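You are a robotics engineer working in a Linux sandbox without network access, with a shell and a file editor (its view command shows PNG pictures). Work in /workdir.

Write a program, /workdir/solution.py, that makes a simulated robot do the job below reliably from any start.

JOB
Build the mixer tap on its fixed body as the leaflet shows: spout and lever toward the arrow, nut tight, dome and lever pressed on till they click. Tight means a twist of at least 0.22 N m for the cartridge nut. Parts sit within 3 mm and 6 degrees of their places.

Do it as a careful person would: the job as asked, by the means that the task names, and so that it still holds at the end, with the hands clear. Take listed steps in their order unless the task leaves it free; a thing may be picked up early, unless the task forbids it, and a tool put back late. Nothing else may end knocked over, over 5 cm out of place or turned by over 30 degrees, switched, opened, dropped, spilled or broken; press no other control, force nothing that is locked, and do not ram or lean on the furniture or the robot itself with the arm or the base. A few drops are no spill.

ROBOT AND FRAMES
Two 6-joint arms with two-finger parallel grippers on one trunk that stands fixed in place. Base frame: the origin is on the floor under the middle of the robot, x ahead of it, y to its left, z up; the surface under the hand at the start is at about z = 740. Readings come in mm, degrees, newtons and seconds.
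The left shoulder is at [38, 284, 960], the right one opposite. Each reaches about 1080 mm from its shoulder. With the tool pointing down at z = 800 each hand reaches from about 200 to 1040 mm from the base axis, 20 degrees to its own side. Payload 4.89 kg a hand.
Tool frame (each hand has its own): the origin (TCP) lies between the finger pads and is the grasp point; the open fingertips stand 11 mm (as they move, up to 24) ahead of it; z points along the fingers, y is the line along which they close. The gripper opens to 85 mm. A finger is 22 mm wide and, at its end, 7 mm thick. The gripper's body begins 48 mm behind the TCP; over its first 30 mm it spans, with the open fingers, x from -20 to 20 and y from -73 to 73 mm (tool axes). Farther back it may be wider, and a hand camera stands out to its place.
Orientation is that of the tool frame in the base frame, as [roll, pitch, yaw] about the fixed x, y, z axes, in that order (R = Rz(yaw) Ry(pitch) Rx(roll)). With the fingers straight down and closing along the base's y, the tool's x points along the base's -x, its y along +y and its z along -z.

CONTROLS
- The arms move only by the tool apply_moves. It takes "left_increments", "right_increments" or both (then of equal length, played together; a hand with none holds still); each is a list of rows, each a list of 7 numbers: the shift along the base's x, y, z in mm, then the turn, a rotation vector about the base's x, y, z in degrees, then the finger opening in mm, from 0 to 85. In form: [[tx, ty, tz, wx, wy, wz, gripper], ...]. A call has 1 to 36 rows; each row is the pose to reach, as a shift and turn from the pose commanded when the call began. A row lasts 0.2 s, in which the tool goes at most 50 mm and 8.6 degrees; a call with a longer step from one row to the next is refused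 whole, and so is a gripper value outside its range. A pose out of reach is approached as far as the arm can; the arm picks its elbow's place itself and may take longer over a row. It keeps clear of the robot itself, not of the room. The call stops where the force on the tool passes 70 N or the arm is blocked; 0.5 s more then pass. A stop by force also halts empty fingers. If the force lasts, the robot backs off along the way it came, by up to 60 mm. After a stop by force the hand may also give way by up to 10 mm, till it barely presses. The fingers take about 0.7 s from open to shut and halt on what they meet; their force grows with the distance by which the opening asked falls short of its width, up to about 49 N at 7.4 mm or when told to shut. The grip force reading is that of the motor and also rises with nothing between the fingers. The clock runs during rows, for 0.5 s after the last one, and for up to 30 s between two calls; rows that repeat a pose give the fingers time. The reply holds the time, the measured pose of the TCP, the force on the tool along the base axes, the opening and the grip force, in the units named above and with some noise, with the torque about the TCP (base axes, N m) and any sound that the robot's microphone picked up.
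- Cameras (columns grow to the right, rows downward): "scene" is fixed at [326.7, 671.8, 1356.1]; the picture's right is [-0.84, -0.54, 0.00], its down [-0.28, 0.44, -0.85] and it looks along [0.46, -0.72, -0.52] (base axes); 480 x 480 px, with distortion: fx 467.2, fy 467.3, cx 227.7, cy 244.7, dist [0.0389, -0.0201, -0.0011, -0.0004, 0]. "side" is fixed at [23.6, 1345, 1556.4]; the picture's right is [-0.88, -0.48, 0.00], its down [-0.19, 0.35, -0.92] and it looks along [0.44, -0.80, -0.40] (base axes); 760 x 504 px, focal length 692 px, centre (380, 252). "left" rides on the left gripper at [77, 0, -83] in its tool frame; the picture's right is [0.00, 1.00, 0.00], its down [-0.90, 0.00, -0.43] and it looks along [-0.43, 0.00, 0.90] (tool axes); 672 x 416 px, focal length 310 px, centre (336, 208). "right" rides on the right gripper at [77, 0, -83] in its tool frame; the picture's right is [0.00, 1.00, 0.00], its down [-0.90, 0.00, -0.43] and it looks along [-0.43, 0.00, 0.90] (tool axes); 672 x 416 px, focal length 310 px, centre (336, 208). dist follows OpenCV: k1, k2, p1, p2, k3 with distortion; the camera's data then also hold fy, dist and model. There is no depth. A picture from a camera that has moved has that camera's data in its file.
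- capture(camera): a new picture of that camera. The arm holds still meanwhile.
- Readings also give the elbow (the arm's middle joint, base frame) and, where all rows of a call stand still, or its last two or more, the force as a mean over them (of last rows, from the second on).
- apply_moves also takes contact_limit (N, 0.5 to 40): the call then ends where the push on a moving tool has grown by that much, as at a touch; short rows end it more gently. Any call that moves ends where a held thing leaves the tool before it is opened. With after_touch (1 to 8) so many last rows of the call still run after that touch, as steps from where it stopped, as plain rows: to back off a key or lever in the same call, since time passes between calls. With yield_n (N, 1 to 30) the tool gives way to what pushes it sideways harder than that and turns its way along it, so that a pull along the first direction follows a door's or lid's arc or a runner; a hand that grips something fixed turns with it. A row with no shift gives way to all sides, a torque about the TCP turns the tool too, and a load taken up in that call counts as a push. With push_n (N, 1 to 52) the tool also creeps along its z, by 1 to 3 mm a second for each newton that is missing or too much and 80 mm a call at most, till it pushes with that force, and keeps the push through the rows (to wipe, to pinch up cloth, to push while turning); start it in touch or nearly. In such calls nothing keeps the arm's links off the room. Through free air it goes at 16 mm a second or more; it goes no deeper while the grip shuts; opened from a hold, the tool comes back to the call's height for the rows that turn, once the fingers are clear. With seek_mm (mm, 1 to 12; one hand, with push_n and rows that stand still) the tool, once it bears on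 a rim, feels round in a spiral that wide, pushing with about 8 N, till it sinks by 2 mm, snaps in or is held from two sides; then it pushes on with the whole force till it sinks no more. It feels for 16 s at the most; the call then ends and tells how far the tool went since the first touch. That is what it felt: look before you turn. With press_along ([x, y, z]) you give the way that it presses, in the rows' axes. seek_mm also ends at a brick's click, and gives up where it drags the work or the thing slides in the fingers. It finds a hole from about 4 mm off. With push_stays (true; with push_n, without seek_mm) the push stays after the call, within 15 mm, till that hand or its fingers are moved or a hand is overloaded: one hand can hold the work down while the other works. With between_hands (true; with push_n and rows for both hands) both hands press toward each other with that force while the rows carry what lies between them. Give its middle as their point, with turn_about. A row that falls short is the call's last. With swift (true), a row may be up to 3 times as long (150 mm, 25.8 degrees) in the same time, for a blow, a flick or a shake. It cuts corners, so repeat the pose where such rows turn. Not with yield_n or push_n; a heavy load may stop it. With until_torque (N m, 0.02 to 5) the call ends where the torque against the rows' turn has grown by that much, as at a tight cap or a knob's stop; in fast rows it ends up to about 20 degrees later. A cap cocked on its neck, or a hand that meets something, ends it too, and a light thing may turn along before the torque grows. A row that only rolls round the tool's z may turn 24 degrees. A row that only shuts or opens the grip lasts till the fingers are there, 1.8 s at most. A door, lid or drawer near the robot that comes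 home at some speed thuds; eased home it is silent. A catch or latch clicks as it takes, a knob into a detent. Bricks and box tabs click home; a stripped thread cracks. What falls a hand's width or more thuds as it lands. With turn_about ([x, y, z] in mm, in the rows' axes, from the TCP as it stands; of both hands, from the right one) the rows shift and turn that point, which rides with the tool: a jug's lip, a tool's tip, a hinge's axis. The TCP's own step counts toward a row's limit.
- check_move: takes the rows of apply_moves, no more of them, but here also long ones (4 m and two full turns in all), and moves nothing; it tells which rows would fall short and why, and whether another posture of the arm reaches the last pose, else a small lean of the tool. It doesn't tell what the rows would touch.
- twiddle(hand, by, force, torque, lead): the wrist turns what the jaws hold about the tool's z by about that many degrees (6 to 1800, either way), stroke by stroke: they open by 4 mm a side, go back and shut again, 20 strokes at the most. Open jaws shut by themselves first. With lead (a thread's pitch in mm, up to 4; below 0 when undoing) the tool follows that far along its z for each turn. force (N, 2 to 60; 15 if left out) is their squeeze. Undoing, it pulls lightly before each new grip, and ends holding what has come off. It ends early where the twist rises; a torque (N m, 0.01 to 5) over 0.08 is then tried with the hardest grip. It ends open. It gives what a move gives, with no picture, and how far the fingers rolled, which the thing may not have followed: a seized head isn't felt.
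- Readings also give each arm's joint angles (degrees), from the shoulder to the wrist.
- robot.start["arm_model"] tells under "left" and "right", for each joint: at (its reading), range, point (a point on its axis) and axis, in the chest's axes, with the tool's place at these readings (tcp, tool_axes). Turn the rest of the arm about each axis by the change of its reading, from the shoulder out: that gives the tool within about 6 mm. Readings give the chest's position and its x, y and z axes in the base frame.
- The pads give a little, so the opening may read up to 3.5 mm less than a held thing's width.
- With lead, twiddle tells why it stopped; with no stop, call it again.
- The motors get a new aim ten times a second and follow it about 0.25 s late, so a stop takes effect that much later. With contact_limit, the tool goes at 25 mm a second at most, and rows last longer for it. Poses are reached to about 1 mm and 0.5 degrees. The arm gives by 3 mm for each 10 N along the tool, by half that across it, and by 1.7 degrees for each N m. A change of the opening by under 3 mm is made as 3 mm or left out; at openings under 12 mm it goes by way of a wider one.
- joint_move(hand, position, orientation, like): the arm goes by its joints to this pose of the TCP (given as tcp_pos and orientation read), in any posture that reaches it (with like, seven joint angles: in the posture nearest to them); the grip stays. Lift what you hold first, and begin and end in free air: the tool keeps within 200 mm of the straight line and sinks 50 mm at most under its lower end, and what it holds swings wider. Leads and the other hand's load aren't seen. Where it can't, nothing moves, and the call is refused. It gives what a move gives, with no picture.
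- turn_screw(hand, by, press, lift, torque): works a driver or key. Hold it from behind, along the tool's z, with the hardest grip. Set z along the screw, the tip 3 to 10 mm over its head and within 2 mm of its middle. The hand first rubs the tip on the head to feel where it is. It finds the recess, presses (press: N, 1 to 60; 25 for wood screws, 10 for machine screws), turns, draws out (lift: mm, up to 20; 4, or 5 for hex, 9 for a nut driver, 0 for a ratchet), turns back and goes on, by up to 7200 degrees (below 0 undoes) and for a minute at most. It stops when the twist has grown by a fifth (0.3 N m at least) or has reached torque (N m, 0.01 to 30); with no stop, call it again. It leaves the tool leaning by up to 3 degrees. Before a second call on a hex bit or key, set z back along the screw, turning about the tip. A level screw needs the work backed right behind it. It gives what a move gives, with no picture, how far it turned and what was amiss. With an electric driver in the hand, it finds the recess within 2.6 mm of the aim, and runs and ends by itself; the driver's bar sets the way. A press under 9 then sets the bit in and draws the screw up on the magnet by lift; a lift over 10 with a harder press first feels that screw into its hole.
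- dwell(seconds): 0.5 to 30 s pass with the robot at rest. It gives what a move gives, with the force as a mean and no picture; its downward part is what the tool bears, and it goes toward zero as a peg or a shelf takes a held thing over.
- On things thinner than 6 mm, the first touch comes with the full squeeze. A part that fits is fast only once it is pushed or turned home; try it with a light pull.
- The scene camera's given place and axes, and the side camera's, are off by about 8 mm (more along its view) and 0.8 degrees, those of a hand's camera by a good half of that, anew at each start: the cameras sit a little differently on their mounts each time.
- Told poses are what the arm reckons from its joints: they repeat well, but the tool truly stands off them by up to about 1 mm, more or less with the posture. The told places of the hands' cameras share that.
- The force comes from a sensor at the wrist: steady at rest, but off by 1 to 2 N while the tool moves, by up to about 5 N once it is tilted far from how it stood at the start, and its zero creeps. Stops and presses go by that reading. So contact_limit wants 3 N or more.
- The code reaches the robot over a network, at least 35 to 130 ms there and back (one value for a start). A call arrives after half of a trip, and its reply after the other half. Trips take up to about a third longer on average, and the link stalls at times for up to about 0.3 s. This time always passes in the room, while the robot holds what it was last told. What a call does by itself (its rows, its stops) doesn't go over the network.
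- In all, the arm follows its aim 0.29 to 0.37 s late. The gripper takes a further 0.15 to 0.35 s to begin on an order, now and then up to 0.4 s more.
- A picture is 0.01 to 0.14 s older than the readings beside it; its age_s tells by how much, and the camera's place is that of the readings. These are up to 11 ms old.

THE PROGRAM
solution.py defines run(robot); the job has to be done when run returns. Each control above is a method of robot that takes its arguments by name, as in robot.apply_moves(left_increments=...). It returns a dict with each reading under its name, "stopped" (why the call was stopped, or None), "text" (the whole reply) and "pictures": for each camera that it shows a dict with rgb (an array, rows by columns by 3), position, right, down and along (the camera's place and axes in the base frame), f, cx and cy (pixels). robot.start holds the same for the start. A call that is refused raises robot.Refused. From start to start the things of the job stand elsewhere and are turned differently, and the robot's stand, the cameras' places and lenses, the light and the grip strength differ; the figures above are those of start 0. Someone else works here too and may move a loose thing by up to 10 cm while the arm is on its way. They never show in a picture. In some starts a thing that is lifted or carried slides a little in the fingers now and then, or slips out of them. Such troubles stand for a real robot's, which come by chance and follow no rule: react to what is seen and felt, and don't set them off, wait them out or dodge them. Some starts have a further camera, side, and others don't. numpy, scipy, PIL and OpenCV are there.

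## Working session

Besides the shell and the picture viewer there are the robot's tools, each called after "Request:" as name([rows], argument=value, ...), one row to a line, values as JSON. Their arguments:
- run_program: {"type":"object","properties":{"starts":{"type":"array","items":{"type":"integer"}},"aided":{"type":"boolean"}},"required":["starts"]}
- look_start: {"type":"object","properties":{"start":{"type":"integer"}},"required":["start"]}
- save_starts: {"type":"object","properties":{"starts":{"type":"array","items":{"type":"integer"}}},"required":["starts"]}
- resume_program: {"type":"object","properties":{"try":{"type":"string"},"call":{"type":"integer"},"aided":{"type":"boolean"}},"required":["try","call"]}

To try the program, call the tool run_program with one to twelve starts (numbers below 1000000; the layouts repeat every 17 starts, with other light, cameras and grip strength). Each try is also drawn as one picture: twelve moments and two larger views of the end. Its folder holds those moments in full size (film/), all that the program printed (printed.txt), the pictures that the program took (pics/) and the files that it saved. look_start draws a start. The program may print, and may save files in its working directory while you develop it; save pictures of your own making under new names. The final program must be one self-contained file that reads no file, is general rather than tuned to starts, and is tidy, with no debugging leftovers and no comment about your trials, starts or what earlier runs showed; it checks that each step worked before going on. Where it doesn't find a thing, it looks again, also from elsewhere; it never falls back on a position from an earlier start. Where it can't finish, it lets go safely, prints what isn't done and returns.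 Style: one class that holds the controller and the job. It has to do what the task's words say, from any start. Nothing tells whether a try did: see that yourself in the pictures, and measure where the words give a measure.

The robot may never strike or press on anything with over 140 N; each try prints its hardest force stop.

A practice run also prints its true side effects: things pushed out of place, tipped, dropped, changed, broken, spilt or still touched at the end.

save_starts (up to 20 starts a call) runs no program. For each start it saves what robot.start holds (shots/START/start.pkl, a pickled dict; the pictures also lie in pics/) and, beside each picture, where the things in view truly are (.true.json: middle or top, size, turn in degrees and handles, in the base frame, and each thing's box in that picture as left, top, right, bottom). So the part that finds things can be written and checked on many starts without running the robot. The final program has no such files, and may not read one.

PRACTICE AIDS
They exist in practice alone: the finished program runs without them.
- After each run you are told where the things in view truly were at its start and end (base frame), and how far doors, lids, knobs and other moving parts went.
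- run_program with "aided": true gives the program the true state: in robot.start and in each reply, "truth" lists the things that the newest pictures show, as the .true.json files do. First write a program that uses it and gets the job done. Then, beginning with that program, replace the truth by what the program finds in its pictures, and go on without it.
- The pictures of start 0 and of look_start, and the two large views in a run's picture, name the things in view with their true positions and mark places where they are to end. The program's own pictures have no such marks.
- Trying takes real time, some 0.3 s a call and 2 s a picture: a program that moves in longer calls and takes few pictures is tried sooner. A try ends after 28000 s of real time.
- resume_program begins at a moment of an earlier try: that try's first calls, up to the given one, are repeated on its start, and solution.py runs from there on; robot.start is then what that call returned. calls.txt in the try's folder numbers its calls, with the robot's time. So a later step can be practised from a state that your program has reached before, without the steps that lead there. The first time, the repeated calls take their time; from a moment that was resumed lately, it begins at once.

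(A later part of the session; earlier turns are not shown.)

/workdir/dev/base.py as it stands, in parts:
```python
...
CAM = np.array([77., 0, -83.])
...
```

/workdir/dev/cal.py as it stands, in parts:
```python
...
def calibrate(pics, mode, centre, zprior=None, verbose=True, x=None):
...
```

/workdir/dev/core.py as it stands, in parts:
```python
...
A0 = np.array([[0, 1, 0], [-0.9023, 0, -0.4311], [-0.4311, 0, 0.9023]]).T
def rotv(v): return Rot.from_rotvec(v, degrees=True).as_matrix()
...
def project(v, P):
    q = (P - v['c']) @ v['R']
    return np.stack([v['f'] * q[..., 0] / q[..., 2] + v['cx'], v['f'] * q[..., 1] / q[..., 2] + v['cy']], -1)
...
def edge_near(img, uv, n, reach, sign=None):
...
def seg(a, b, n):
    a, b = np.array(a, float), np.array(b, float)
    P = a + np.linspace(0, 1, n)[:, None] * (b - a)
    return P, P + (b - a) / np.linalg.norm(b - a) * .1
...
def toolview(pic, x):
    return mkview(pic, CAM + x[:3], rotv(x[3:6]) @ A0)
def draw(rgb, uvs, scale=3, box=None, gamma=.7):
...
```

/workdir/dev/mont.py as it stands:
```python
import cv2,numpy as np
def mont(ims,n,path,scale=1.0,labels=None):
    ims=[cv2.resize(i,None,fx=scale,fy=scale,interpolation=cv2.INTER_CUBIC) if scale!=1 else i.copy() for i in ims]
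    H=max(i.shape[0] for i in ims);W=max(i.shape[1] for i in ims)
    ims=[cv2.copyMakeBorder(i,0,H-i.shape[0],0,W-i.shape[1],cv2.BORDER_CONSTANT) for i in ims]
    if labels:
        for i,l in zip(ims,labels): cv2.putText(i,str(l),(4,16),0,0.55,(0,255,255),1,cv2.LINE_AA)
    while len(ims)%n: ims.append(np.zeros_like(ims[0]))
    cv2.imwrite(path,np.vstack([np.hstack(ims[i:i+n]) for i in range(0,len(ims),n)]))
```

Request:
run_program(starts=[34,35,36,37,38,39,40,41,42], aided=true)

```text
start 34: the program ran to its end; ended at 64 s after 35 calls; force stops 0; side effects: none; picture: runs/007_start34/film.png
truly, at the start (base frame, mm): base ring middle [801.0, -38.0, 765.0], turned -85.0 degrees; slip ring middle [808.0, -123.0, 763.0], turned -85.0 degrees; slip ring middle [815.0, -208.0, 763.0], turned -85.0 degrees; swivel spout middle [689.0, 205.0, 782.0], turned 110.0 degrees; tap cartridge middle [676.0, -70.0, 775.0], turned 139.0 degrees; cartridge nut middle [927.0, -81.0, 748.0], turned 172.0 degrees; dome cover middle [923.0, 13.0, 754.0], turned -92.0 degrees; tap lever middle [888.0, 281.0, 759.0], turned 149.0 degrees
truly, at the end (base frame, mm): base ring middle [801.0, -38.0, 765.0], turned -85.0 degrees; slip ring middle [808.0, -123.0, 763.0], turned -85.0 degrees; slip ring middle [815.0, -208.0, 763.0], turned -85.0 degrees; swivel spout middle [689.0, 205.0, 782.0], turned 110.0 degrees; tap cartridge middle [676.0, -70.0, 775.0], turned 139.0 degrees; cartridge nut middle [927.0, -81.0, 748.0], turned 172.0 degrees; dome cover middle [923.0, 13.0, 754.0], turned -92.0 degrees; tap lever middle [888.0, 281.0, 759.0], turned 149.0 degrees; spout peg middle [810.0, 450.0, 775.0], turned -90.0 degrees; mixer tap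 leaflet middle [1119.0, 108.0, 873.0], turned -88.0 degrees

start 35: the program ran to its end; ended at 61 s after 35 calls; force stops 0; side effects: none; picture: runs/007_start35/film.png
truly, at the start (base frame, mm): base ring middle [571.0, 41.0, 765.0], turned -111.0 degrees; slip ring middle [541.0, -39.0, 763.0], turned -111.0 degrees; slip ring middle [511.0, -118.0, 763.0], turned -111.0 degrees; swivel spout middle [588.0, 330.0, 787.0], turned -177.0 degrees; tap cartridge middle [693.0, 64.0, 775.0], turned 72.0 degrees; cartridge nut middle [786.0, -84.0, 748.0], turned -174.0 degrees; dome cover middle [793.0, 89.0, 754.0], turned 25.0 degrees; tap lever middle [827.0, 290.0, 759.0], turned 6.0 degrees; ring rest middle [541.0, -39.0, 750.0], turned -111.0 degrees
truly, at the end (base frame, mm): base ring middle [571.0, 41.0, 765.0], turned -111.0 degrees; slip ring middle [541.0, -39.0, 763.0], turned -111.0 degrees; slip ring middle [511.0, -118.0, 763.0], turned -111.0 degrees; swivel spout middle [588.0, 330.0, 787.0], turned -177.0 degrees; tap cartridge middle [693.0, 64.0, 775.0], turned 72.0 degrees; cartridge nut middle [786.0, -84.0, 748.0], turned -174.0 degrees; dome cover middle [793.0, 89.0, 754.0], turned 25.0 degrees; tap lever middle [827.0, 290.0, 759.0], turned 6.0 degrees; spout peg middle [710.0, 550.0, 775.0], turned -90.0 degrees; mixer tap leaflet middle [1022.0, 173.0, 873.0], turned -92.0 degrees; ring rest middle [541.0, -39.0, 750.0], turned -111.0 degrees

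start 36: the program ran to its end; ended at 59 s after 35 calls; force stops 0; side effects: none; picture: runs/007_start36/film.png
truly, at the start (base frame, mm): base ring middle [633.0, 75.0, 765.0], turned -72.0 degrees; slip ring middle [659.0, -6.0, 763.0], turned -72.0 degrees; slip ring middle [685.0, -87.0, 763.0], turned -72.0 degrees; swivel spout middle [623.0, 335.0, 768.0], turned 57.0 degrees; tap cartridge middle [885.0, -75.0, 775.0], turned -92.0 degrees; cartridge nut middle [873.0, 181.0, 748.0], turned 104.0 degrees; dome cover middle [854.0, 48.0, 754.0], turned -5.0 degrees; tap lever middle [882.0, 347.0, 759.0], turned 100.0 degrees; ring rest middle [659.0, -6.0, 750.0], turned -72.0 degrees
truly, at the end (base frame, mm): base ring middle [633.0, 75.0, 765.0], turned -72.0 degrees; slip ring middle [659.0, -6.0, 763.0], turned -72.0 degrees; slip ring middle [685.0, -87.0, 763.0], turned -72.0 degrees; swivel spout middle [623.0, 335.0, 768.0], turned 57.0 degrees; tap cartridge middle [885.0, -75.0, 775.0], turned -92.0 degrees; cartridge nut middle [873.0, 181.0, 748.0], turned 104.0 degrees; dome cover middle [854.0, 48.0, 754.0], turned -5.0 degrees; tap lever middle [882.0, 347.0, 759.0], turned 100.0 degrees; spout peg middle [760.0, 550.0, 775.0], turned -90.0 degrees; mixer tap leaflet middle [1076.0, 253.0, 873.0], turned -87.0 degrees; ring rest middle [659.0, -6.0, 750.0], turned -72.0 degrees

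start 37: the program ran to its end; ended at 61 s after 35 calls; force stops 0; side effects: none; picture: runs/007_start37/film.png
truly, at the start (base frame, mm): base ring middle [711.0, 4.0, 765.0], turned -83.0 degrees; slip ring middle [721.0, -81.0, 763.0], turned -83.0 degrees; slip ring middle [732.0, -165.0, 763.0], turned -83.0 degrees; swivel spout middle [678.0, 158.0, 768.0], turned 104.0 degrees; tap cartridge middle [804.0, -281.0, 775.0], turned -57.0 degrees; cartridge nut middle [923.0, 238.0, 748.0], turned -140.0 degrees; dome cover middle [887.0, -22.0, 754.0], turned -69.0 degrees; tap lever middle [646.0, 355.0, 759.0], turned 5.0 degrees; ring rest middle [721.0, -81.0, 750.0], turned -83.0 degrees
truly, at the end (base frame, mm): base ring middle [711.0, 4.0, 765.0], turned -83.0 degrees; slip ring middle [721.0, -81.0, 763.0], turned -83.0 degrees; slip ring middle [732.0, -165.0, 763.0], turned -83.0 degrees; swivel spout middle [678.0, 158.0, 768.0], turned 104.0 degrees; tap cartridge middle [804.0, -281.0, 775.0], turned -57.0 degrees; cartridge nut middle [923.0, 238.0, 748.0], turned -140.0 degrees; dome cover middle [887.0, -22.0, 754.0], turned -69.0 degrees; tap lever middle [646.0, 355.0, 759.0], turned 5.0 degrees; spout peg middle [810.0, 500.0, 775.0], turned -90.0 degrees; mixer tap leaflet middle [1121.0, 145.0, 873.0], turned -86.0 degrees; ring rest middle [721.0, -81.0, 750.0], turned -83.0 degrees

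start 38: the program ran to its end; ended at 60 s after 35 calls; force stops 0; side effects: none; picture: runs/007_start38/film.png
truly, at the start (base frame, mm): base ring middle [681.0, 25.0, 765.0], turned -107.0 degrees; slip ring middle [656.0, -56.0, 763.0], turned -107.0 degrees; slip ring middle [632.0, -138.0, 763.0], turned -107.0 degrees; swivel spout middle [655.0, 386.0, 783.0], turned 106.0 degrees; tap cartridge middle [919.0, 83.0, 775.0], turned -110.0 degrees; cartridge nut middle [837.0, 186.0, 748.0], turned -92.0 degrees; dome cover middle [828.0, 64.0, 754.0], turned -141.0 degrees; tap lever middle [906.0, 318.0, 759.0], turned -72.0 degrees; ring rest middle [656.0, -56.0, 750.0], turned -107.0 degrees; spout peg middle [760.0, 550.0, 775.0], turned -90.0 degrees
truly, at the end (base frame, mm): base ring middle [681.0, 25.0, 765.0], turned -107.0 degrees; slip ring middle [656.0, -56.0, 763.0], turned -107.0 degrees; slip ring middle [632.0, -138.0, 763.0], turned -107.0 degrees; swivel spout middle [655.0, 386.0, 783.0], turned 106.0 degrees; tap cartridge middle [919.0, 83.0, 775.0], turned -110.0 degrees; cartridge nut middle [837.0, 186.0, 748.0], turned -92.0 degrees; dome cover middle [828.0, 64.0, 754.0], turned -141.0 degrees; tap lever middle [906.0, 318.0, 759.0], turned -72.0 degrees; spout peg middle [760.0, 550.0, 775.0], turned -90.0 degrees; mixer tap leaflet middle [1087.0, 237.0, 873.0], turned -90.0 degrees; ring rest middle [656.0, -56.0, 750.0], turned -107.0 degrees

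start 39: the program ran to its end; ended at 63 s after 35 calls; force stops 0; side effects: none; picture: runs/007_start39/film.png
truly, at the start (base frame, mm): base ring middle [714.0, -107.0, 765.0], turned -81.0 degrees; slip ring middle [728.0, -191.0, 763.0], turned -81.0 degrees; slip ring middle [742.0, -275.0, 763.0], turned -81.0 degrees; swivel spout middle [696.0, 251.0, 782.0], turned 138.0 degrees; tap cartridge middle [901.0, 134.0, 775.0], turned -58.0 degrees; cartridge nut middle [883.0, -125.0, 748.0], turned 109.0 degrees; dome cover middle [881.0, 8.0, 754.0], turned 40.0 degrees; tap lever middle [885.0, 260.0, 759.0], turned -6.0 degrees; ring rest middle [728.0, -191.0, 750.0], turned -81.0 degrees
truly, at the end (base frame, mm): base ring middle [714.0, -107.0, 765.0], turned -81.0 degrees; slip ring middle [728.0, -191.0, 763.0], turned -81.0 degrees; slip ring middle [742.0, -275.0, 763.0], turned -81.0 degrees; swivel spout middle [696.0, 251.0, 782.0], turned 138.0 degrees; tap cartridge middle [901.0, 134.0, 775.0], turned -58.0 degrees; cartridge nut middle [883.0, -125.0, 748.0], turned 109.0 degrees; dome cover middle [881.0, 8.0, 754.0], turned 40.0 degrees; tap lever middle [885.0, 260.0, 759.0], turned -6.0 degrees; spout peg middle [760.0, 400.0, 775.0], turned -90.0 degrees; mixer tap leaflet middle [1078.0, 78.0, 873.0], turned -91.0 degrees

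start 40: the program ran to its end; ended at 60 s after 35 calls; force stops 0; side effects: none; picture: runs/007_start40/film.png
truly, at the start (base frame, mm): base ring middle [684.0, -101.0, 765.0], turned -76.0 degrees; slip ring middle [705.0, -184.0, 763.0], turned -76.0 degrees; slip ring middle [726.0, -266.0, 763.0], turned -76.0 degrees; swivel spout middle [702.0, 236.0, 768.0], turned 24.0 degrees; tap cartridge middle [876.0, -79.0, 775.0], turned 0.0 degrees; cartridge nut middle [826.0, -269.0, 748.0], turned 158.0 degrees; dome cover middle [873.0, -182.0, 754.0], turned 118.0 degrees; tap lever middle [915.0, 206.0, 759.0], turned -61.0 degrees; ring rest middle [705.0, -184.0, 750.0], turned -76.0 degrees
truly, at the end (base frame, mm): base ring middle [684.0, -101.0, 765.0], turned -76.0 degrees; slip ring middle [705.0, -184.0, 763.0], turned -76.0 degrees; slip ring middle [726.0, -266.0, 763.0], turned -76.0 degrees; swivel spout middle [702.0, 236.0, 768.0], turned 24.0 degrees; tap cartridge middle [876.0, -79.0, 775.0], turned 0.0 degrees; cartridge nut middle [826.0, -269.0, 748.0], turned 158.0 degrees; dome cover middle [873.0, -182.0, 754.0], turned 118.0 degrees; tap lever middle [915.0, 206.0, 759.0], turned -61.0 degrees; spout peg middle [810.0, 400.0, 775.0], turned -90.0 degrees; ring rest middle [705.0, -184.0, 750.0], turned -76.0 degrees

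start 41: the program ran to its end; ended at 61 s after 35 calls; force stops 0; side effects: none; picture: runs/007_start41/film.png
truly, at the start (base frame, mm): base ring middle [704.0, -61.0, 765.0], turned -81.0 degrees; slip ring middle [718.0, -145.0, 763.0], turned -81.0 degrees; slip ring middle [732.0, -229.0, 763.0], turned -81.0 degrees; swivel spout middle [643.0, 405.0, 768.0], turned 162.0 degrees; tap cartridge middle [860.0, 64.0, 775.0], turned 153.0 degrees; cartridge nut middle [557.0, -6.0, 748.0], turned 2.0 degrees; dome cover middle [903.0, -195.0, 754.0], turned -37.0 degrees; tap lever middle [861.0, 243.0, 759.0], turned 59.0 degrees
truly, at the end (base frame, mm): base ring middle [704.0, -61.0, 765.0], turned -81.0 degrees; slip ring middle [718.0, -145.0, 763.0], turned -81.0 degrees; slip ring middle [732.0, -229.0, 763.0], turned -81.0 degrees; swivel spout middle [643.0, 405.0, 768.0], turned 162.0 degrees; tap cartridge middle [860.0, 64.0, 775.0], turned 153.0 degrees; cartridge nut middle [557.0, -6.0, 748.0], turned 2.0 degrees; dome cover middle [903.0, -195.0, 754.0], turned -37.0 degrees; tap lever middle [861.0, 243.0, 759.0], turned 59.0 degrees; spout peg middle [696.0, 451.0, 775.0], turned -107.0 degrees; mixer tap leaflet middle [1073.0, 106.0, 873.0], turned -92.0 degrees

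start 42: the program ran to its end; ended at 60 s after 35 calls; force stops 0; side effects: none; picture: runs/007_start42/film.png
truly, at the start (base frame, mm): base ring middle [623.0, -25.0, 765.0], turned -65.0 degrees; slip ring middle [658.0, -102.0, 763.0], turned -65.0 degrees; slip ring middle [693.0, -180.0, 763.0], turned -65.0 degrees; swivel spout middle [670.0, 353.0, 768.0], turned -45.0 degrees; tap cartridge middle [868.0, 32.0, 775.0], turned 21.0 degrees; cartridge nut middle [799.0, -209.0, 748.0], turned -5.0 degrees; dome cover middle [860.0, -64.0, 754.0], turned -73.0 degrees; tap lever middle [868.0, 246.0, 759.0], turned -106.0 degrees; ring rest middle [658.0, -102.0, 750.0], turned -65.0 degrees
truly, at the end (base frame, mm): base ring middle [623.0, -25.0, 765.0], turned -65.0 degrees; slip ring middle [658.0, -102.0, 763.0], turned -65.0 degrees; slip ring middle [693.0, -180.0, 763.0], turned -65.0 degrees; swivel spout middle [670.0, 353.0, 768.0], turned -45.0 degrees; tap cartridge middle [868.0, 32.0, 775.0], turned 21.0 degrees; cartridge nut middle [799.0, -209.0, 748.0], turned -5.0 degrees; dome cover middle [860.0, -64.0, 754.0], turned -73.0 degrees; tap lever middle [868.0, 246.0, 759.0], turned -106.0 degrees; spout peg middle [760.0, 450.0, 775.0], turned -90.0 degrees; mixer tap leaflet middle [1083.0, 147.0, 873.0], turned -90.0 degrees
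```

```bash
cd /workdir && ls runs dev && ls -la runs/007_start34 && tail -18 solution.py
```

```text
dev:
base.py
cal.py
core.py
mont.py
t_alpha.py
t_geo.py
t_geo2.py
t_geo3.py
t_pad.py

runs:
002_start0
003_start0
005_start0
006_start0
007_start34
007_start35
007_start36
007_start37
007_start38
007_start39
007_start40
007_start41
007_start42
total 14200
drwxr-xr-x  4 agent agent     4096 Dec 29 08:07 .
drwxr-xr-x 15 agent agent     4096 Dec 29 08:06 ..
-rw-r--r--  1 agent agent      692 Jan  1  1970 calls.txt
drwxr-xr-x  2 agent agent     4096 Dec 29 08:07 film
-rw-r--r--  1 agent agent  1061921 Jan  1  1970 film.png
drwxr-xr-x  2 agent agent     4096 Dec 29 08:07 pics
-rw-r--r--  1 agent agent        0 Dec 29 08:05 printed.txt
-rw-r--r--  1 agent agent     2610 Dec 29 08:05 solution.py
-rw-r--r--  1 agent agent 13449725 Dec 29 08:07 views.pkl
        return rep

def run(robot):
    b = B(robot)
    out = {}
    def rec(name, h):
        rep = b.snap(h)
        pic = dict(rep['pictures'][h]); pic['tcp'] = b.pose(h); pic['truth'] = rep.get('truth')
        pic['w'] = b.last[h + '_gripper_width']
        out[name] = pic
    b.go('left', [480, 480, 1030], DOWN)
    for k, (x, y, z, yaw, tilt) in enumerate(((560, -160, 1000, 0, 0), (700, -20, 1000, -90, 0), (790, -160, 980, 0, 10), (720, -300, 1000, 90, 0), (640, -200, 920, 20, -20), (600, -200, 920, -20, 20))):
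        b.go('right', [x, y, z], rz(yaw) @ ry(-tilt) @ DOWN, hold=2); rec(f'R{k}', 'right')
    b.go('right', [480, -450, 1030], DOWN)
    for k, (x, y, z, yaw, tilt) in enumerate(((560, 460, 1000, 0, 0), (560, 140, 1000, 0, 0), (720, 120, 1000, 90, 0), (790, 140, 980, 0, 10), (810, 460, 980, 0, 10), (720, 560, 1000, -90, 0), (680, 300, 930, -20, -20), (620, 300, 930, 20, 20), (740, 300, 950, 140, 0), (740, 300, 950, -140, 0))):
        if k == 9: b.go('left', [x, y, z], DOWN)
        b.go('left', [x, y, z], rz(yaw) @ ry(-tilt) @ DOWN, hold=2); rec(f'L{k}', 'left')
    pickle.dump(out, open('views.pkl', 'wb'))
```

Request:
run_program(starts=[43,44,45,46,47,48,49,50], aided=true)

```text
start 43: the program ran to its end; ended at 61 s after 35 calls; force stops 0; side effects: none; picture: runs/008_start43/film.png
truly, at the start (base frame, mm): base ring middle [651.0, 9.0, 765.0], turned -82.0 degrees; slip ring middle [662.0, -75.0, 763.0], turned -82.0 degrees; slip ring middle [674.0, -160.0, 763.0], turned -82.0 degrees; swivel spout middle [618.0, 168.0, 768.0], turned 105.0 degrees; tap cartridge middle [754.0, 346.0, 775.0], turned 109.0 degrees; cartridge nut middle [731.0, -299.0, 748.0], turned -39.0 degrees; dome cover middle [779.0, -78.0, 754.0], turned -50.0 degrees; tap lever middle [900.0, 355.0, 759.0], turned -71.0 degrees; ring rest middle [662.0, -75.0, 750.0], turned -82.0 degrees
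truly, at the end (base frame, mm): base ring middle [651.0, 9.0, 765.0], turned -82.0 degrees; slip ring middle [662.0, -75.0, 763.0], turned -82.0 degrees; slip ring middle [674.0, -160.0, 763.0], turned -82.0 degrees; swivel spout middle [618.0, 168.0, 768.0], turned 105.0 degrees; tap cartridge middle [754.0, 346.0, 775.0], turned 109.0 degrees; cartridge nut middle [731.0, -299.0, 748.0], turned -39.0 degrees; dome cover middle [779.0, -78.0, 754.0], turned -50.0 degrees; tap lever middle [900.0, 355.0, 759.0], turned -71.0 degrees; spout peg middle [760.0, 500.0, 775.0], turned -90.0 degrees; mixer tap leaflet middle [979.0, 45.0, 873.0], turned -95.0 degrees; ring rest middle [662.0, -75.0, 750.0], turned -82.0 degrees

start 44: the program ran to its end; ended at 60 s after 35 calls; force stops 0; side effects: none; picture: runs/008_start44/film.png
truly, at the start (base frame, mm): base ring middle [555.0, 61.0, 765.0], turned -101.0 degrees; slip ring middle [540.0, -23.0, 763.0], turned -101.0 degrees; slip ring middle [524.0, -106.0, 763.0], turned -101.0 degrees; swivel spout middle [704.0, 615.0, 776.0], turned 84.0 degrees; tap cartridge middle [741.0, 89.0, 775.0], turned -128.0 degrees; cartridge nut middle [723.0, -110.0, 748.0], turned 64.0 degrees; dome cover middle [879.0, -185.0, 754.0], turned 63.0 degrees; tap lever middle [723.0, 454.0, 759.0], turned -11.0 degrees; ring rest middle [540.0, -23.0, 750.0], turned -101.0 degrees; spout peg middle [688.0, 580.0, 775.0], turned -109.0 degrees
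truly, at the end (base frame, mm): base ring middle [555.0, 61.0, 765.0], turned -101.0 degrees; slip ring middle [540.0, -23.0, 763.0], turned -101.0 degrees; slip ring middle [524.0, -106.0, 763.0], turned -101.0 degrees; swivel spout middle [704.0, 615.0, 776.0], turned 84.0 degrees; tap cartridge middle [741.0, 89.0, 775.0], turned -128.0 degrees; cartridge nut middle [723.0, -110.0, 748.0], turned 64.0 degrees; dome cover middle [879.0, -185.0, 754.0], turned 63.0 degrees; tap lever middle [723.0, 454.0, 759.0], turned -11.0 degrees; mixer tap leaflet middle [1008.0, 203.0, 873.0], turned -90.0 degrees; spout peg middle [688.0, 580.0, 775.0], turned -109.0 degrees; ring rest middle [540.0, -23.0, 750.0], turned -101.0 degrees

start 45: the program ran to its end; ended at 62 s after 35 calls; force stops 0; side effects: none; picture: runs/008_start45/film.png
truly, at the start (base frame, mm): base ring middle [628.0, -53.0, 765.0], turned -56.0 degrees; slip ring middle [676.0, -123.0, 763.0], turned -56.0 degrees; slip ring middle [724.0, -193.0, 763.0], turned -56.0 degrees; swivel spout middle [592.0, 284.0, 768.0], turned -4.0 degrees; tap cartridge middle [637.0, 207.0, 775.0], turned -11.0 degrees; cartridge nut middle [612.0, 116.0, 748.0], turned 156.0 degrees; dome cover middle [908.0, -149.0, 754.0], turned -176.0 degrees; tap lever middle [892.0, 335.0, 759.0], turned 27.0 degrees; spout peg middle [688.0, 389.0, 775.0], turned -70.0 degrees; ring rest middle [676.0, -123.0, 750.0], turned -56.0 degrees
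truly, at the end (base frame, mm): base ring middle [628.0, -53.0, 765.0], turned -56.0 degrees; slip ring middle [676.0, -123.0, 763.0], turned -56.0 degrees; slip ring middle [724.0, -193.0, 763.0], turned -56.0 degrees; swivel spout middle [592.0, 284.0, 768.0], turned -4.0 degrees; tap cartridge middle [637.0, 207.0, 775.0], turned -11.0 degrees; cartridge nut middle [612.0, 116.0, 748.0], turned 156.0 degrees; dome cover middle [908.0, -149.0, 754.0], turned -176.0 degrees; tap lever middle [892.0, 335.0, 759.0], turned 27.0 degrees; spout peg middle [688.0, 389.0, 775.0], turned -70.0 degrees

start 46: the program ran to its end; ended at 61 s after 35 calls; force stops 0; side effects: none; picture: runs/008_start46/film.png
truly, at the start (base frame, mm): base ring middle [665.0, 57.0, 765.0], turned -82.0 degrees; slip ring middle [676.0, -27.0, 763.0], turned -82.0 degrees; slip ring middle [687.0, -111.0, 763.0], turned -82.0 degrees; swivel spout middle [682.0, 503.0, 777.0], turned 82.0 degrees; tap cartridge middle [801.0, -155.0, 775.0], turned -59.0 degrees; cartridge nut middle [832.0, -11.0, 748.0], turned 92.0 degrees; dome cover middle [817.0, 110.0, 754.0], turned 54.0 degrees; tap lever middle [808.0, 244.0, 759.0], turned -105.0 degrees; ring rest middle [676.0, -27.0, 750.0], turned -82.0 degrees
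truly, at the end (base frame, mm): base ring middle [665.0, 57.0, 765.0], turned -82.0 degrees; slip ring middle [676.0, -27.0, 763.0], turned -82.0 degrees; slip ring middle [687.0, -111.0, 763.0], turned -82.0 degrees; swivel spout middle [682.0, 503.0, 777.0], turned 82.0 degrees; tap cartridge middle [801.0, -155.0, 775.0], turned -59.0 degrees; cartridge nut middle [832.0, -11.0, 748.0], turned 92.0 degrees; dome cover middle [817.0, 110.0, 754.0], turned 54.0 degrees; tap lever middle [808.0, 244.0, 759.0], turned -105.0 degrees; spout peg middle [690.0, 463.0, 775.0], turned -113.0 degrees; mixer tap leaflet middle [1017.0, 229.0, 873.0], turned -87.0 degrees; ring rest middle [676.0, -27.0, 750.0], turned -82.0 degrees

start 47: the program ran to its end; ended at 60 s after 35 calls; force stops 0; side effects: none; picture: runs/008_start47/film.png
truly, at the start (base frame, mm): base ring middle [581.0, 105.0, 765.0], turned -69.0 degrees; slip ring middle [611.0, 26.0, 763.0], turned -69.0 degrees; slip ring middle [641.0, -54.0, 763.0], turned -69.0 degrees; swivel spout middle [847.0, 575.0, 804.0], turned 163.0 degrees; tap cartridge middle [824.0, 55.0, 775.0], turned 145.0 degrees; cartridge nut middle [831.0, 232.0, 748.0], turned -7.0 degrees; dome cover middle [853.0, -80.0, 754.0], turned 89.0 degrees; tap lever middle [801.0, 400.0, 759.0], turned 113.0 degrees; ring rest middle [611.0, 26.0, 750.0], turned -69.0 degrees
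truly, at the end (base frame, mm): base ring middle [581.0, 105.0, 765.0], turned -69.0 degrees; slip ring middle [611.0, 26.0, 763.0], turned -69.0 degrees; slip ring middle [641.0, -54.0, 763.0], turned -69.0 degrees; swivel spout middle [847.0, 575.0, 804.0], turned 163.0 degrees; tap cartridge middle [824.0, 55.0, 775.0], turned 145.0 degrees; cartridge nut middle [831.0, 232.0, 748.0], turned -7.0 degrees; dome cover middle [853.0, -80.0, 754.0], turned 89.0 degrees; tap lever middle [801.0, 400.0, 759.0], turned 113.0 degrees; spout peg middle [823.0, 582.0, 775.0], turned -107.0 degrees; ring rest middle [611.0, 26.0, 750.0], turned -69.0 degrees; mixer tap leaflet middle [1071.0, 187.0, 873.0], turned -93.0 degrees

start 48: the program ran to its end; ended at 61 s after 35 calls; force stops 0; side effects: none; picture: runs/008_start48/film.png
truly, at the start (base frame, mm): base ring middle [668.0, -35.0, 765.0], turned -68.0 degrees; slip ring middle [700.0, -113.0, 763.0], turned -68.0 degrees; slip ring middle [732.0, -192.0, 763.0], turned -68.0 degrees; swivel spout middle [858.0, 493.0, 804.0], turned 176.0 degrees; tap cartridge middle [899.0, -4.0, 775.0], turned 103.0 degrees; cartridge nut middle [926.0, 115.0, 748.0], turned 172.0 degrees; dome cover middle [844.0, -134.0, 754.0], turned -6.0 degrees; tap lever middle [863.0, 328.0, 759.0], turned -168.0 degrees; ring rest middle [700.0, -113.0, 750.0], turned -68.0 degrees
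truly, at the end (base frame, mm): base ring middle [668.0, -35.0, 765.0], turned -68.0 degrees; slip ring middle [700.0, -113.0, 763.0], turned -68.0 degrees; slip ring middle [732.0, -192.0, 763.0], turned -68.0 degrees; swivel spout middle [858.0, 493.0, 804.0], turned 176.0 degrees; tap cartridge middle [899.0, -4.0, 775.0], turned 103.0 degrees; cartridge nut middle [926.0, 115.0, 748.0], turned 172.0 degrees; dome cover middle [844.0, -134.0, 754.0], turned -6.0 degrees; tap lever middle [863.0, 328.0, 759.0], turned -168.0 degrees; spout peg middle [833.0, 495.0, 775.0], turned -93.0 degrees

start 49: the program ran to its end; ended at 61 s after 35 calls; force stops 0; side effects: none; picture: runs/008_start49/film.png
truly, at the start (base frame, mm): base ring middle [702.0, 80.0, 765.0], turned -111.0 degrees; slip ring middle [672.0, 1.0, 763.0], turned -111.0 degrees; slip ring middle [642.0, -79.0, 763.0], turned -111.0 degrees; swivel spout middle [804.0, 575.0, 804.0], turned 175.0 degrees; tap cartridge middle [920.0, 131.0, 775.0], turned 15.0 degrees; cartridge nut middle [859.0, -176.0, 748.0], turned 84.0 degrees; dome cover middle [969.0, -10.0, 754.0], turned -33.0 degrees; tap lever middle [748.0, 432.0, 759.0], turned 29.0 degrees; ring rest middle [672.0, 1.0, 750.0], turned -111.0 degrees
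truly, at the end (base frame, mm): base ring middle [702.0, 80.0, 765.0], turned -111.0 degrees; slip ring middle [672.0, 1.0, 763.0], turned -111.0 degrees; slip ring middle [642.0, -79.0, 763.0], turned -111.0 degrees; swivel spout middle [804.0, 575.0, 804.0], turned 175.0 degrees; tap cartridge middle [920.0, 131.0, 775.0], turned 15.0 degrees; cartridge nut middle [859.0, -176.0, 748.0], turned 84.0 degrees; dome cover middle [969.0, -10.0, 754.0], turned -33.0 degrees; tap lever middle [748.0, 432.0, 759.0], turned 29.0 degrees; spout peg middle [779.0, 577.0, 775.0], turned -95.0 degrees; ring rest middle [672.0, 1.0, 750.0], turned -111.0 degrees; mixer tap leaflet middle [1101.0, 288.0, 873.0], turned -94.0 degrees

start 50: the program ran to its end; ended at 61 s after 35 calls; force stops 0; side effects: none; picture: runs/008_start50/film.png
truly, at the start (base frame, mm): base ring middle [654.0, 27.0, 765.0], turned -79.0 degrees; slip ring middle [671.0, -56.0, 763.0], turned -79.0 degrees; slip ring middle [688.0, -140.0, 763.0], turned -79.0 degrees; swivel spout middle [778.0, 571.0, 774.0], turned 85.0 degrees; tap cartridge middle [692.0, 177.0, 775.0], turned -159.0 degrees; cartridge nut middle [818.0, 58.0, 748.0], turned 125.0 degrees; dome cover middle [885.0, -170.0, 754.0], turned -22.0 degrees; tap lever middle [893.0, 357.0, 759.0], turned 58.0 degrees; ring rest middle [671.0, -56.0, 750.0], turned -79.0 degrees
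truly, at the end (base frame, mm): base ring middle [654.0, 27.0, 765.0], turned -79.0 degrees; slip ring middle [671.0, -56.0, 763.0], turned -79.0 degrees; slip ring middle [688.0, -140.0, 763.0], turned -79.0 degrees; swivel spout middle [778.0, 571.0, 774.0], turned 85.0 degrees; tap cartridge middle [692.0, 177.0, 775.0], turned -159.0 degrees; cartridge nut middle [818.0, 58.0, 748.0], turned 125.0 degrees; dome cover middle [885.0, -170.0, 754.0], turned -22.0 degrees; tap lever middle [893.0, 357.0, 759.0], turned 58.0 degrees; mixer tap leaflet middle [1071.0, 279.0, 873.0], turned -90.0 degrees; spout peg middle [875.0, 570.0, 775.0], turned -86.0 degrees; ring rest middle [671.0, -56.0, 750.0], turned -79.0 degrees
```

```bash
cd /workdir/dev && cat > t_cal2.py <<'E'
from cal import *
import glob
out={}
for s in range(34,51):
    v=pickle.load(open(glob.glob(f'../runs/*_start{s}/views.pkl')[0],'rb'))
    for h,c in (('L',(700,300)),('R',(700,-160))):
        pics=[p for k,p in v.items() if k[0]==h]
        print(s,h,end=' ')
        try: out[s,h]=calibrate(pics,'cam',c,zprior=3)
        except Exception as e: print('fail',e)
pickle.dump(out,open('ba.pkl','wb'))
X=np.array(list(out.values())); print(X.mean(0),X.std(0))
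E
python3 t_cal2.py; python3 - <<'E'
import pickle,glob
from mont import *
v=pickle.load(open(glob.glob('../runs/*_start42/views.pkl')[0],'rb'))
mont([p['rgb'][:,:,::-1] for p in v.values()],4,'/tmp/a.png',0.7,list(v))
E
```

```text
34 L cam 2776 x [ -2.23   1.88  -6.86   0.11  -0.31   0.18 739.28] tool [ 1.26 -2.23 -7.  ] med 0.24 inl 0.84 3.2
34 R cam 1184 x [ -2.7   -0.69  -9.01   0.2   -0.11   0.81 739.33] tool [ 4.51 -2.7  -7.83] med 0.125 inl 0.92 1.1
35 L cam 2213 x [  0.54  -4.08  -0.14  -0.19  -0.1    0.16 739.45] tool [3.74 0.54 1.63] med 0.231 inl 0.84 2.4
35 R cam 1387 x [  1.03   0.23   3.22   0.07  -0.22  -0.55 740.44] tool [-1.59  1.03  2.81] med 0.304 inl 0.77 0.8
36 L cam 1686 x [ -5.95   0.27   3.54   0.11   0.09  -0.05 739.32] tool [-1.77 -5.95  3.08] med 0.275 inl 0.76 2.4
36 R cam 1630 x [ -5.98   7.45  -5.08  -0.21   0.19   0.36 739.89] tool [-4.53 -5.98 -7.79] med 0.235 inl 0.86 0.9
37 L cam 2308 x [ -1.26   1.68  -8.26   0.53  -0.43  -0.67 740.09] tool [ 2.04 -1.26 -8.17] med 0.212 inl 0.84 2.8
37 R cam 1126 x [ -1.78   2.18   1.94  -0.23   0.16  -0.   740.31] tool [-2.8  -1.78  0.81] med 0.149 inl 0.94 1.1
38 L cam 1739 x [  1.89   0.25   1.71  -0.25  -0.05   0.27 739.53] tool [-0.96  1.89  1.43] med 0.326 inl 0.69 2.6
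38 R cam 1544 x [ -1.32   1.26  -2.09   0.11   0.09  -0.23 739.74] tool [-0.24 -1.32 -2.43] med 0.188 inl 0.94 1.1
39 L cam 2425 x [  4.04  -0.97 -10.56  -0.46   0.42  -0.11 739.16] tool [ 5.43  4.04 -9.11] med 0.223 inl 0.88 2.5
39 R cam 765 x [  2.51  -3.62   6.96   0.16   0.17   0.29 739.36] tool [0.26 2.51 7.84] med 0.19 inl 0.86 0.7
40 L cam 2158 x [ -2.82  -0.66   8.24  -0.42   0.28   0.31 740.1 ] tool [-2.96 -2.82  7.72] med 0.228 inl 0.85 2.0
40 R cam 941 x [ -1.14  -3.35   4.75   0.32   0.39   0.07 739.52] tool [ 0.98 -1.14  5.73] med 0.167 inl 0.88 0.9
41 L cam 1635 x [  0.95  -2.16   6.53   0.6   -0.3    0.31 739.55] tool [-0.86  0.95  6.82] med 0.317 inl 0.73 2.5
41 R cam 882 x [  0.73   1.25   3.48  -0.05  -0.06   0.02 739.3 ] tool [-2.63  0.73  2.6 ] med 0.32 inl 0.73 1.0
42 L cam 1429 x [  2.64  -1.45   0.28   0.31  -0.05   0.05 739.64] tool [1.19 2.64 0.88] med 0.311 inl 0.78 2.5
42 R cam 1066 x [  3.3   -0.71  10.42   0.36  -0.38  -0.12 739.75] tool [-3.85  3.3   9.71] med 0.135 inl 0.89 1.0
43 L cam 1812 x [  0.06   0.92   3.78   0.13  -0.16   0.2  739.96] tool [-2.46  0.06  3.01] med 0.27 inl 0.82 2.5
43 R cam 1150 x [ -1.23   2.32  -6.56  -0.17  -0.11  -0.06 740.01] tool [ 0.74 -1.23 -6.92] med 0.207 inl 0.86 1.1
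44 L cam 2117 x [ -0.61   7.03  -2.28  -0.24   0.03   0.04 738.98] tool [-5.36 -0.61 -5.09] med 0.299 inl 0.74 2.7
44 R cam 1593 x [  1.71   2.04   1.4    0.23  -0.25   0.11 739.62] tool [-2.44  1.71  0.39] med 0.188 inl 0.89 1.1
45 L cam 1612 x [  2.66  -4.63  -4.45   0.08  -0.08  -0.09 739.62] tool [ 6.09  2.66 -2.02] med 0.33 inl 0.69 2.5
45 R cam 1292 x [ -3.71  -0.02   3.    -0.37   0.23   0.45 739.36] tool [-1.28 -3.71  2.72] med 0.252 inl 0.79 1.0
46 L cam 1194 x [ -2.05  -3.82   4.25  -0.28  -0.12   0.32 740.07] tool [ 1.61 -2.05  5.49] med 0.373 inl 0.65 2.8
46 R cam 1241 x [ -1.54   2.66  -3.59   0.29   0.13  -0.16 740.15] tool [-0.85 -1.54 -4.38] med 0.241 inl 0.87 1.4
47 L cam 2240 x [  2.46   6.27   5.89   0.31  -0.27  -0.13 739.86] tool [-8.19  2.46  2.61] med 0.162 inl 0.9 3.0
47 R cam 1327 x [  2.14  -4.96   5.13  -0.2    0.01  -0.36 740.09] tool [2.26 2.14 6.77] med 0.217 inl 0.86 1.1
48 L cam 3536 x [ -3.69  -3.05  -8.01   0.09  -0.58   0.45 739.9 ] tool [ 6.2  -3.69 -5.91] med 0.163 inl 0.95 3.0
48 R cam 1127 x [ -0.77  -2.19   7.67   0.06   0.06   0.15 740.11] tool [-1.33 -0.77  7.86] med 0.097 inl 0.93 1.2
49 L cam 2713 x [ -1.56  -2.05  -4.93  -0.07  -0.26   0.51 739.04] tool [ 3.98 -1.56 -3.57] med 0.245 inl 0.84 2.8
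49 R cam 1659 x [  0.67   0.26   0.45  -0.15   0.02   0.32 739.43] tool [-0.43  0.67  0.3 ] med 0.188 inl 0.94 1.1
50 L cam 2865 x [  2.12   3.19   5.25  -0.07  -0.21  -0.18 739.47] tool [-5.14  2.12  3.36] med 0.207 inl 0.91 2.7
50 R cam 1462 x [  0.18  -0.45   2.2    0.15   0.22  -0.22 739.45] tool [-0.55  0.18  2.18] med 0.131 inl 0.94 1.1
[ -0.31425013   0.06643934   0.53792359   0.02589884  -0.04658003   0.07287612 739.67155189] [2.46770995 3.0455391  5.49203882 0.2605219  0.23061941 0.2999053  0.36706263]
```

View /tmp/a.png

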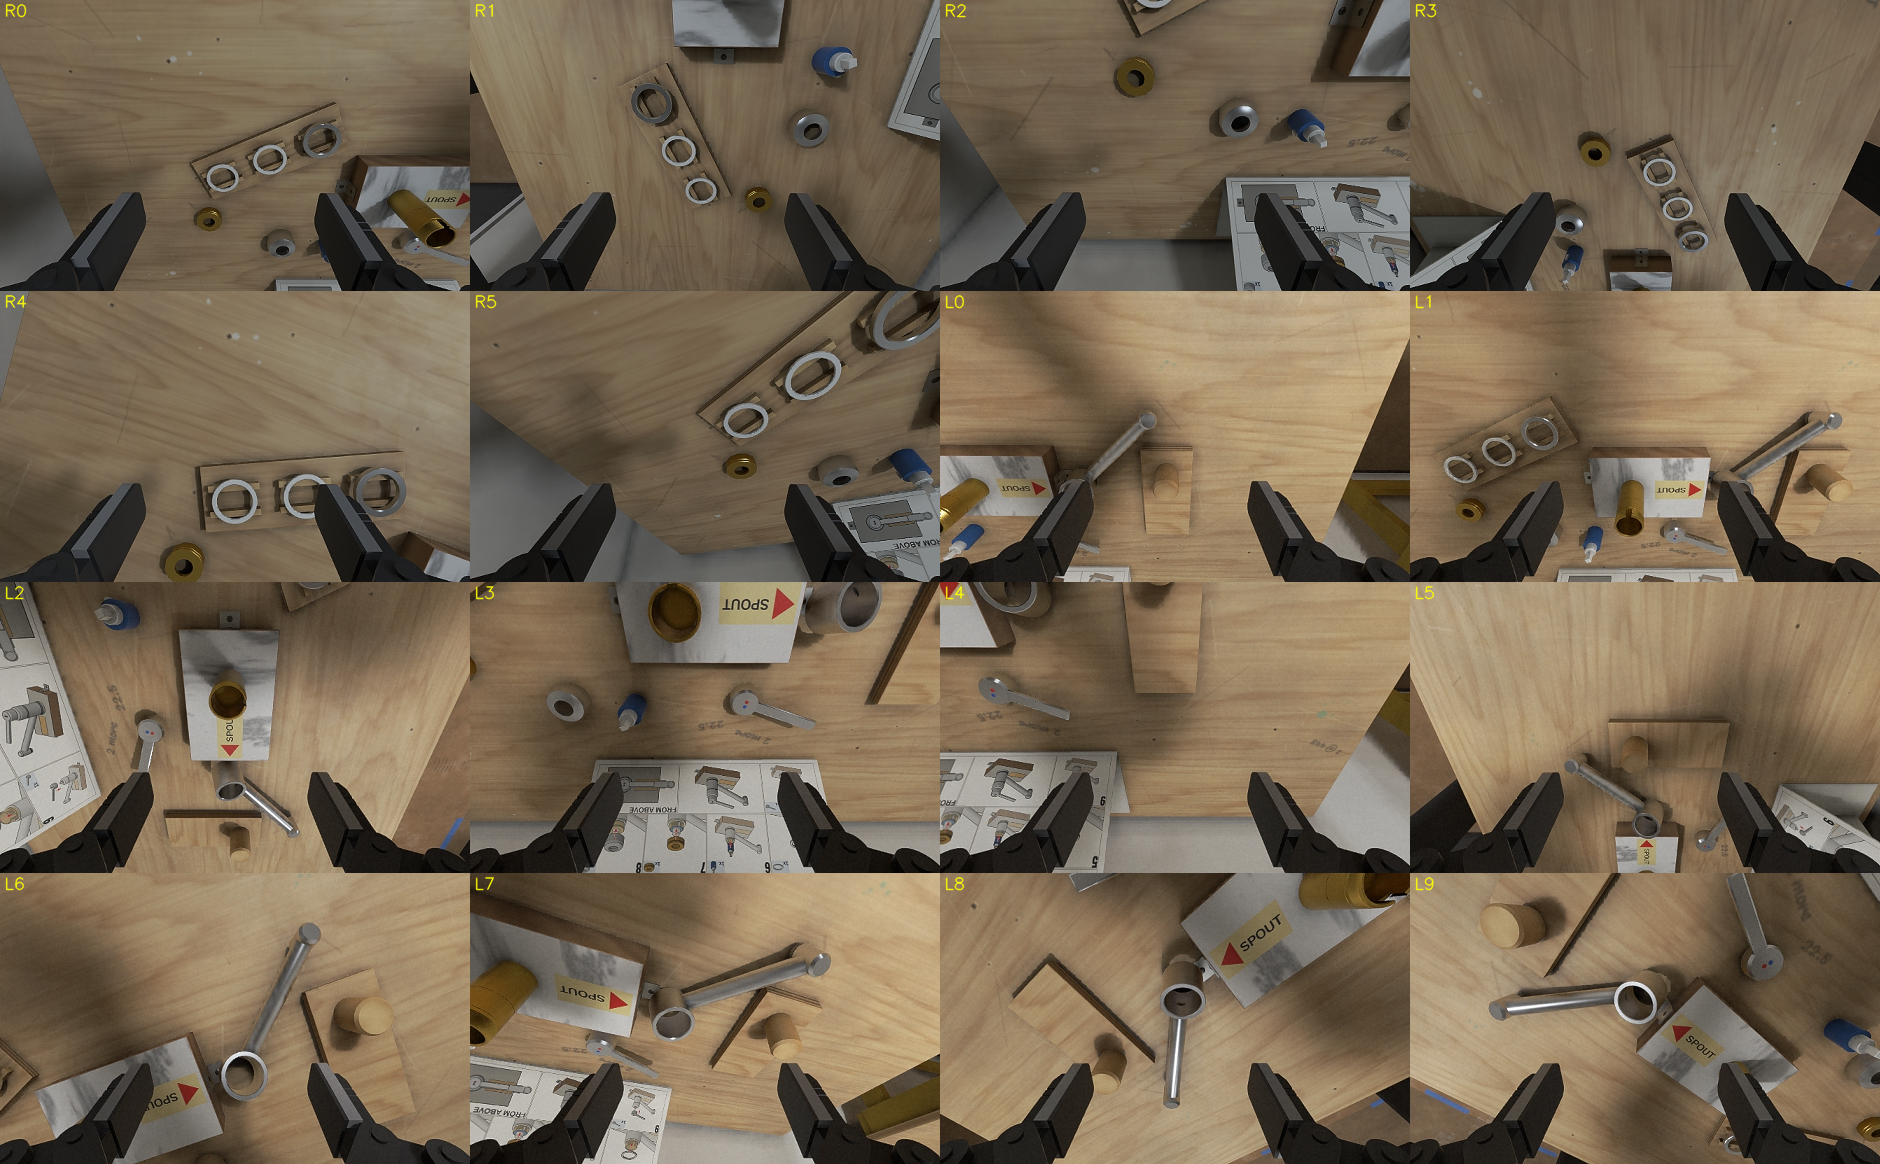

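```bash
cd /workdir/dev && cat > t_pad2.py <<'E'
from core import *
from mont import *
import glob
ba=pickle.load(open('ba.pkl','rb'))
data=[]
for s in range(34,51):
    v=pickle.load(open(glob.glob(f'../runs/*_start{s}/views.pkl')[0],'rb'))
    for h in 'LR':
        pics=[p for k,p in v.items() if k[0]==h]
        m=np.mean([p['rgb'] for p in pics],0)
        x=ba[s,h]
        data.append((dict(pics[0],rgb=m),np.r_[A0@x[:3],A0@x[3:6]],np.mean([p['w'] for p in pics])))
def model(q):
    # q: front x, back x, inner y at tip, inner y at root, outer y at tip, outer y at root, tip z, root z
    xf,xb,yt,yr,ot,orr,zt,zr=q
    out=[]
    for s in (1,-1):
        I=lambda x,t:np.array([x,s*(yt+(yr-yt)*t),zt+(zr-zt)*t]); O=lambda x,t:np.array([x,s*(ot+(orr-ot)*t),zt+(zr-zt)*t])
        y=np.array([0,s,0])
        for a,b,n in ((I(xf,0)+2*y,O(xf,0)-1*y,10),(I(xf-3,0),I(xb+3,0),14),(I(xb,.1),I(xb,.95),24),(O(xf,.05),O(xf,.95),20),(I(xf,1)+2.5*y,O(xf,1)-1*y,8),(I(xb,1)+.7*y,I(xb,1)+3*y,4)):
            out.append(seg(a,b,n))
    return np.vstack([o[0] for o in out]),np.vstack([o[1] for o in out])
def lin(pic,x,q,reach):
    u=toolview(pic,x); P,Q=model(q)
    uv=project(u,P); t=project(u,Q)-uv; t/=np.linalg.norm(t,axis=1)[:,None]; n=np.stack([t[:,1],-t[:,0]],1)
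    o,g=edge_near(u['img'],uv,n,reach); g=g*(uv[:,1]<411)
    def pr(x,q): return project(dict(u,c=CAM+x[:3],R=rotv(x[3:6])@A0),model(q)[0])
    Jx=np.stack([((pr(x+.01*e,q)-uv)*n).sum(1)/.01 for e in np.eye(6)],1)
    Jq=np.stack([((pr(x,q+.01*e)-uv)*n).sum(1)/.01 for e in np.eye(8)],1)
    return o,g,Jx,Jq
q=np.array([11,-11,42.6,42.6,50.1,50.1,10.9,-26.5]); X=np.array([d[1] for d in data]); N=len(data)
for reach in (6,5,4,3,2,2,1.5,1.5):
    H=np.zeros((6*N+8,)*2); b=np.zeros(6*N+8); res=[]
    for i,d in enumerate(data):
        o,g,Jx,Jq=lin(d[0],X[i],q,reach); w=np.minimum(g/.03,1)/(1+(o/(reach/2))**2)
        J=np.hstack([Jx,Jq])*w[:,None]; idx=np.r_[6*i:6*i+6,6*N:6*N+8]
        H[np.ix_(idx,idx)]+=J.T@J; b[idx]+=J.T@(o*w)
        pw=1/np.array([.8,.8,1,.08,.08,.08])**2; H[idx[:6],idx[:6]]+=pw; b[idx[:6]]+=pw*(d[1]-X[i]); res.append(np.median(abs(o)))
    s=np.linalg.solve(H,b); X+=s[:-8].reshape(N,6); q=q+s[-8:]
    print(reach,q.round(2),np.mean(res).round(3))
D=X-np.array([d[1] for d in data]); print(D.mean(0).round(2),D.std(0).round(2)); print(X.mean(0).round(2),X.std(0).round(2)); print([round(d[2],2) for d in data])
pickle.dump((q,X),open('pad.pkl','wb'))
mont([draw(d[0]['rgb'],project(toolview(d[0],x),model(q)[0]),2.5,(130,240,540,416)) for d,x in list(zip(data,X))[:4]],2,'/tmp/a.png')
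E
python3 t_pad2.py
```

```text
6 [ 10.25 -11.46  42.81  43.04  50.11  50.09  11.05 -25.79] 1.278
5 [ 10.1  -11.51  42.74  43.13  49.93  50.07  10.89 -25.67] 0.499
4 [ 10.08 -11.52  42.75  43.11  49.86  50.06  10.92 -25.67] 0.355
3 [ 10.1  -11.54  42.81  43.09  49.81  50.03  11.1  -25.7 ] 0.299
2 [ 10.17 -11.57  42.9   43.05  49.75  49.96  11.35 -25.76] 0.216
2 [ 10.21 -11.64  42.98  43.06  49.73  49.93  11.53 -25.79] 0.146
1.5 [ 10.25 -11.65  43.01  43.05  49.71  49.89  11.62 -25.83] 0.115
1.5 [ 10.28 -11.66  43.03  43.05  49.68  49.86  11.67 -25.85] 0.099
[ 0.   -0.07 -0.    0.    0.   -0.  ] [0.43 0.3  0.31 0.03 0.01 0.03]
[-0.29 -0.39  0.46  0.01  0.03  0.09] [3.23 2.45 5.38 0.25 0.26 0.28]
[np.float64(85.1), np.float64(85.1), np.float64(85.1), np.float64(85.1), np.float64(85.1), np.float64(85.1), np.float64(85.2), np.float64(85.2), np.float64(85.1), np.float64(85.1), np.float64(85.3), np.float64(85.3), np.float64(85.2), np.float64(85.2), np.float64(85.2), np.float64(85.2), np.float64(85.1), np.float64(85.1), np.float64(85.1), np.float64(85.1), np.float64(85.3), np.float64(85.3), np.float64(85.3), np.float64(85.3), np.float64(85.1), np.float64(85.1), np.float64(85.2), np.float64(85.2), np.float64(85.2), np.float64(85.2), np.float64(85.2), np.float64(85.2), np.float64(85.3), np.float64(85.3)]
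```

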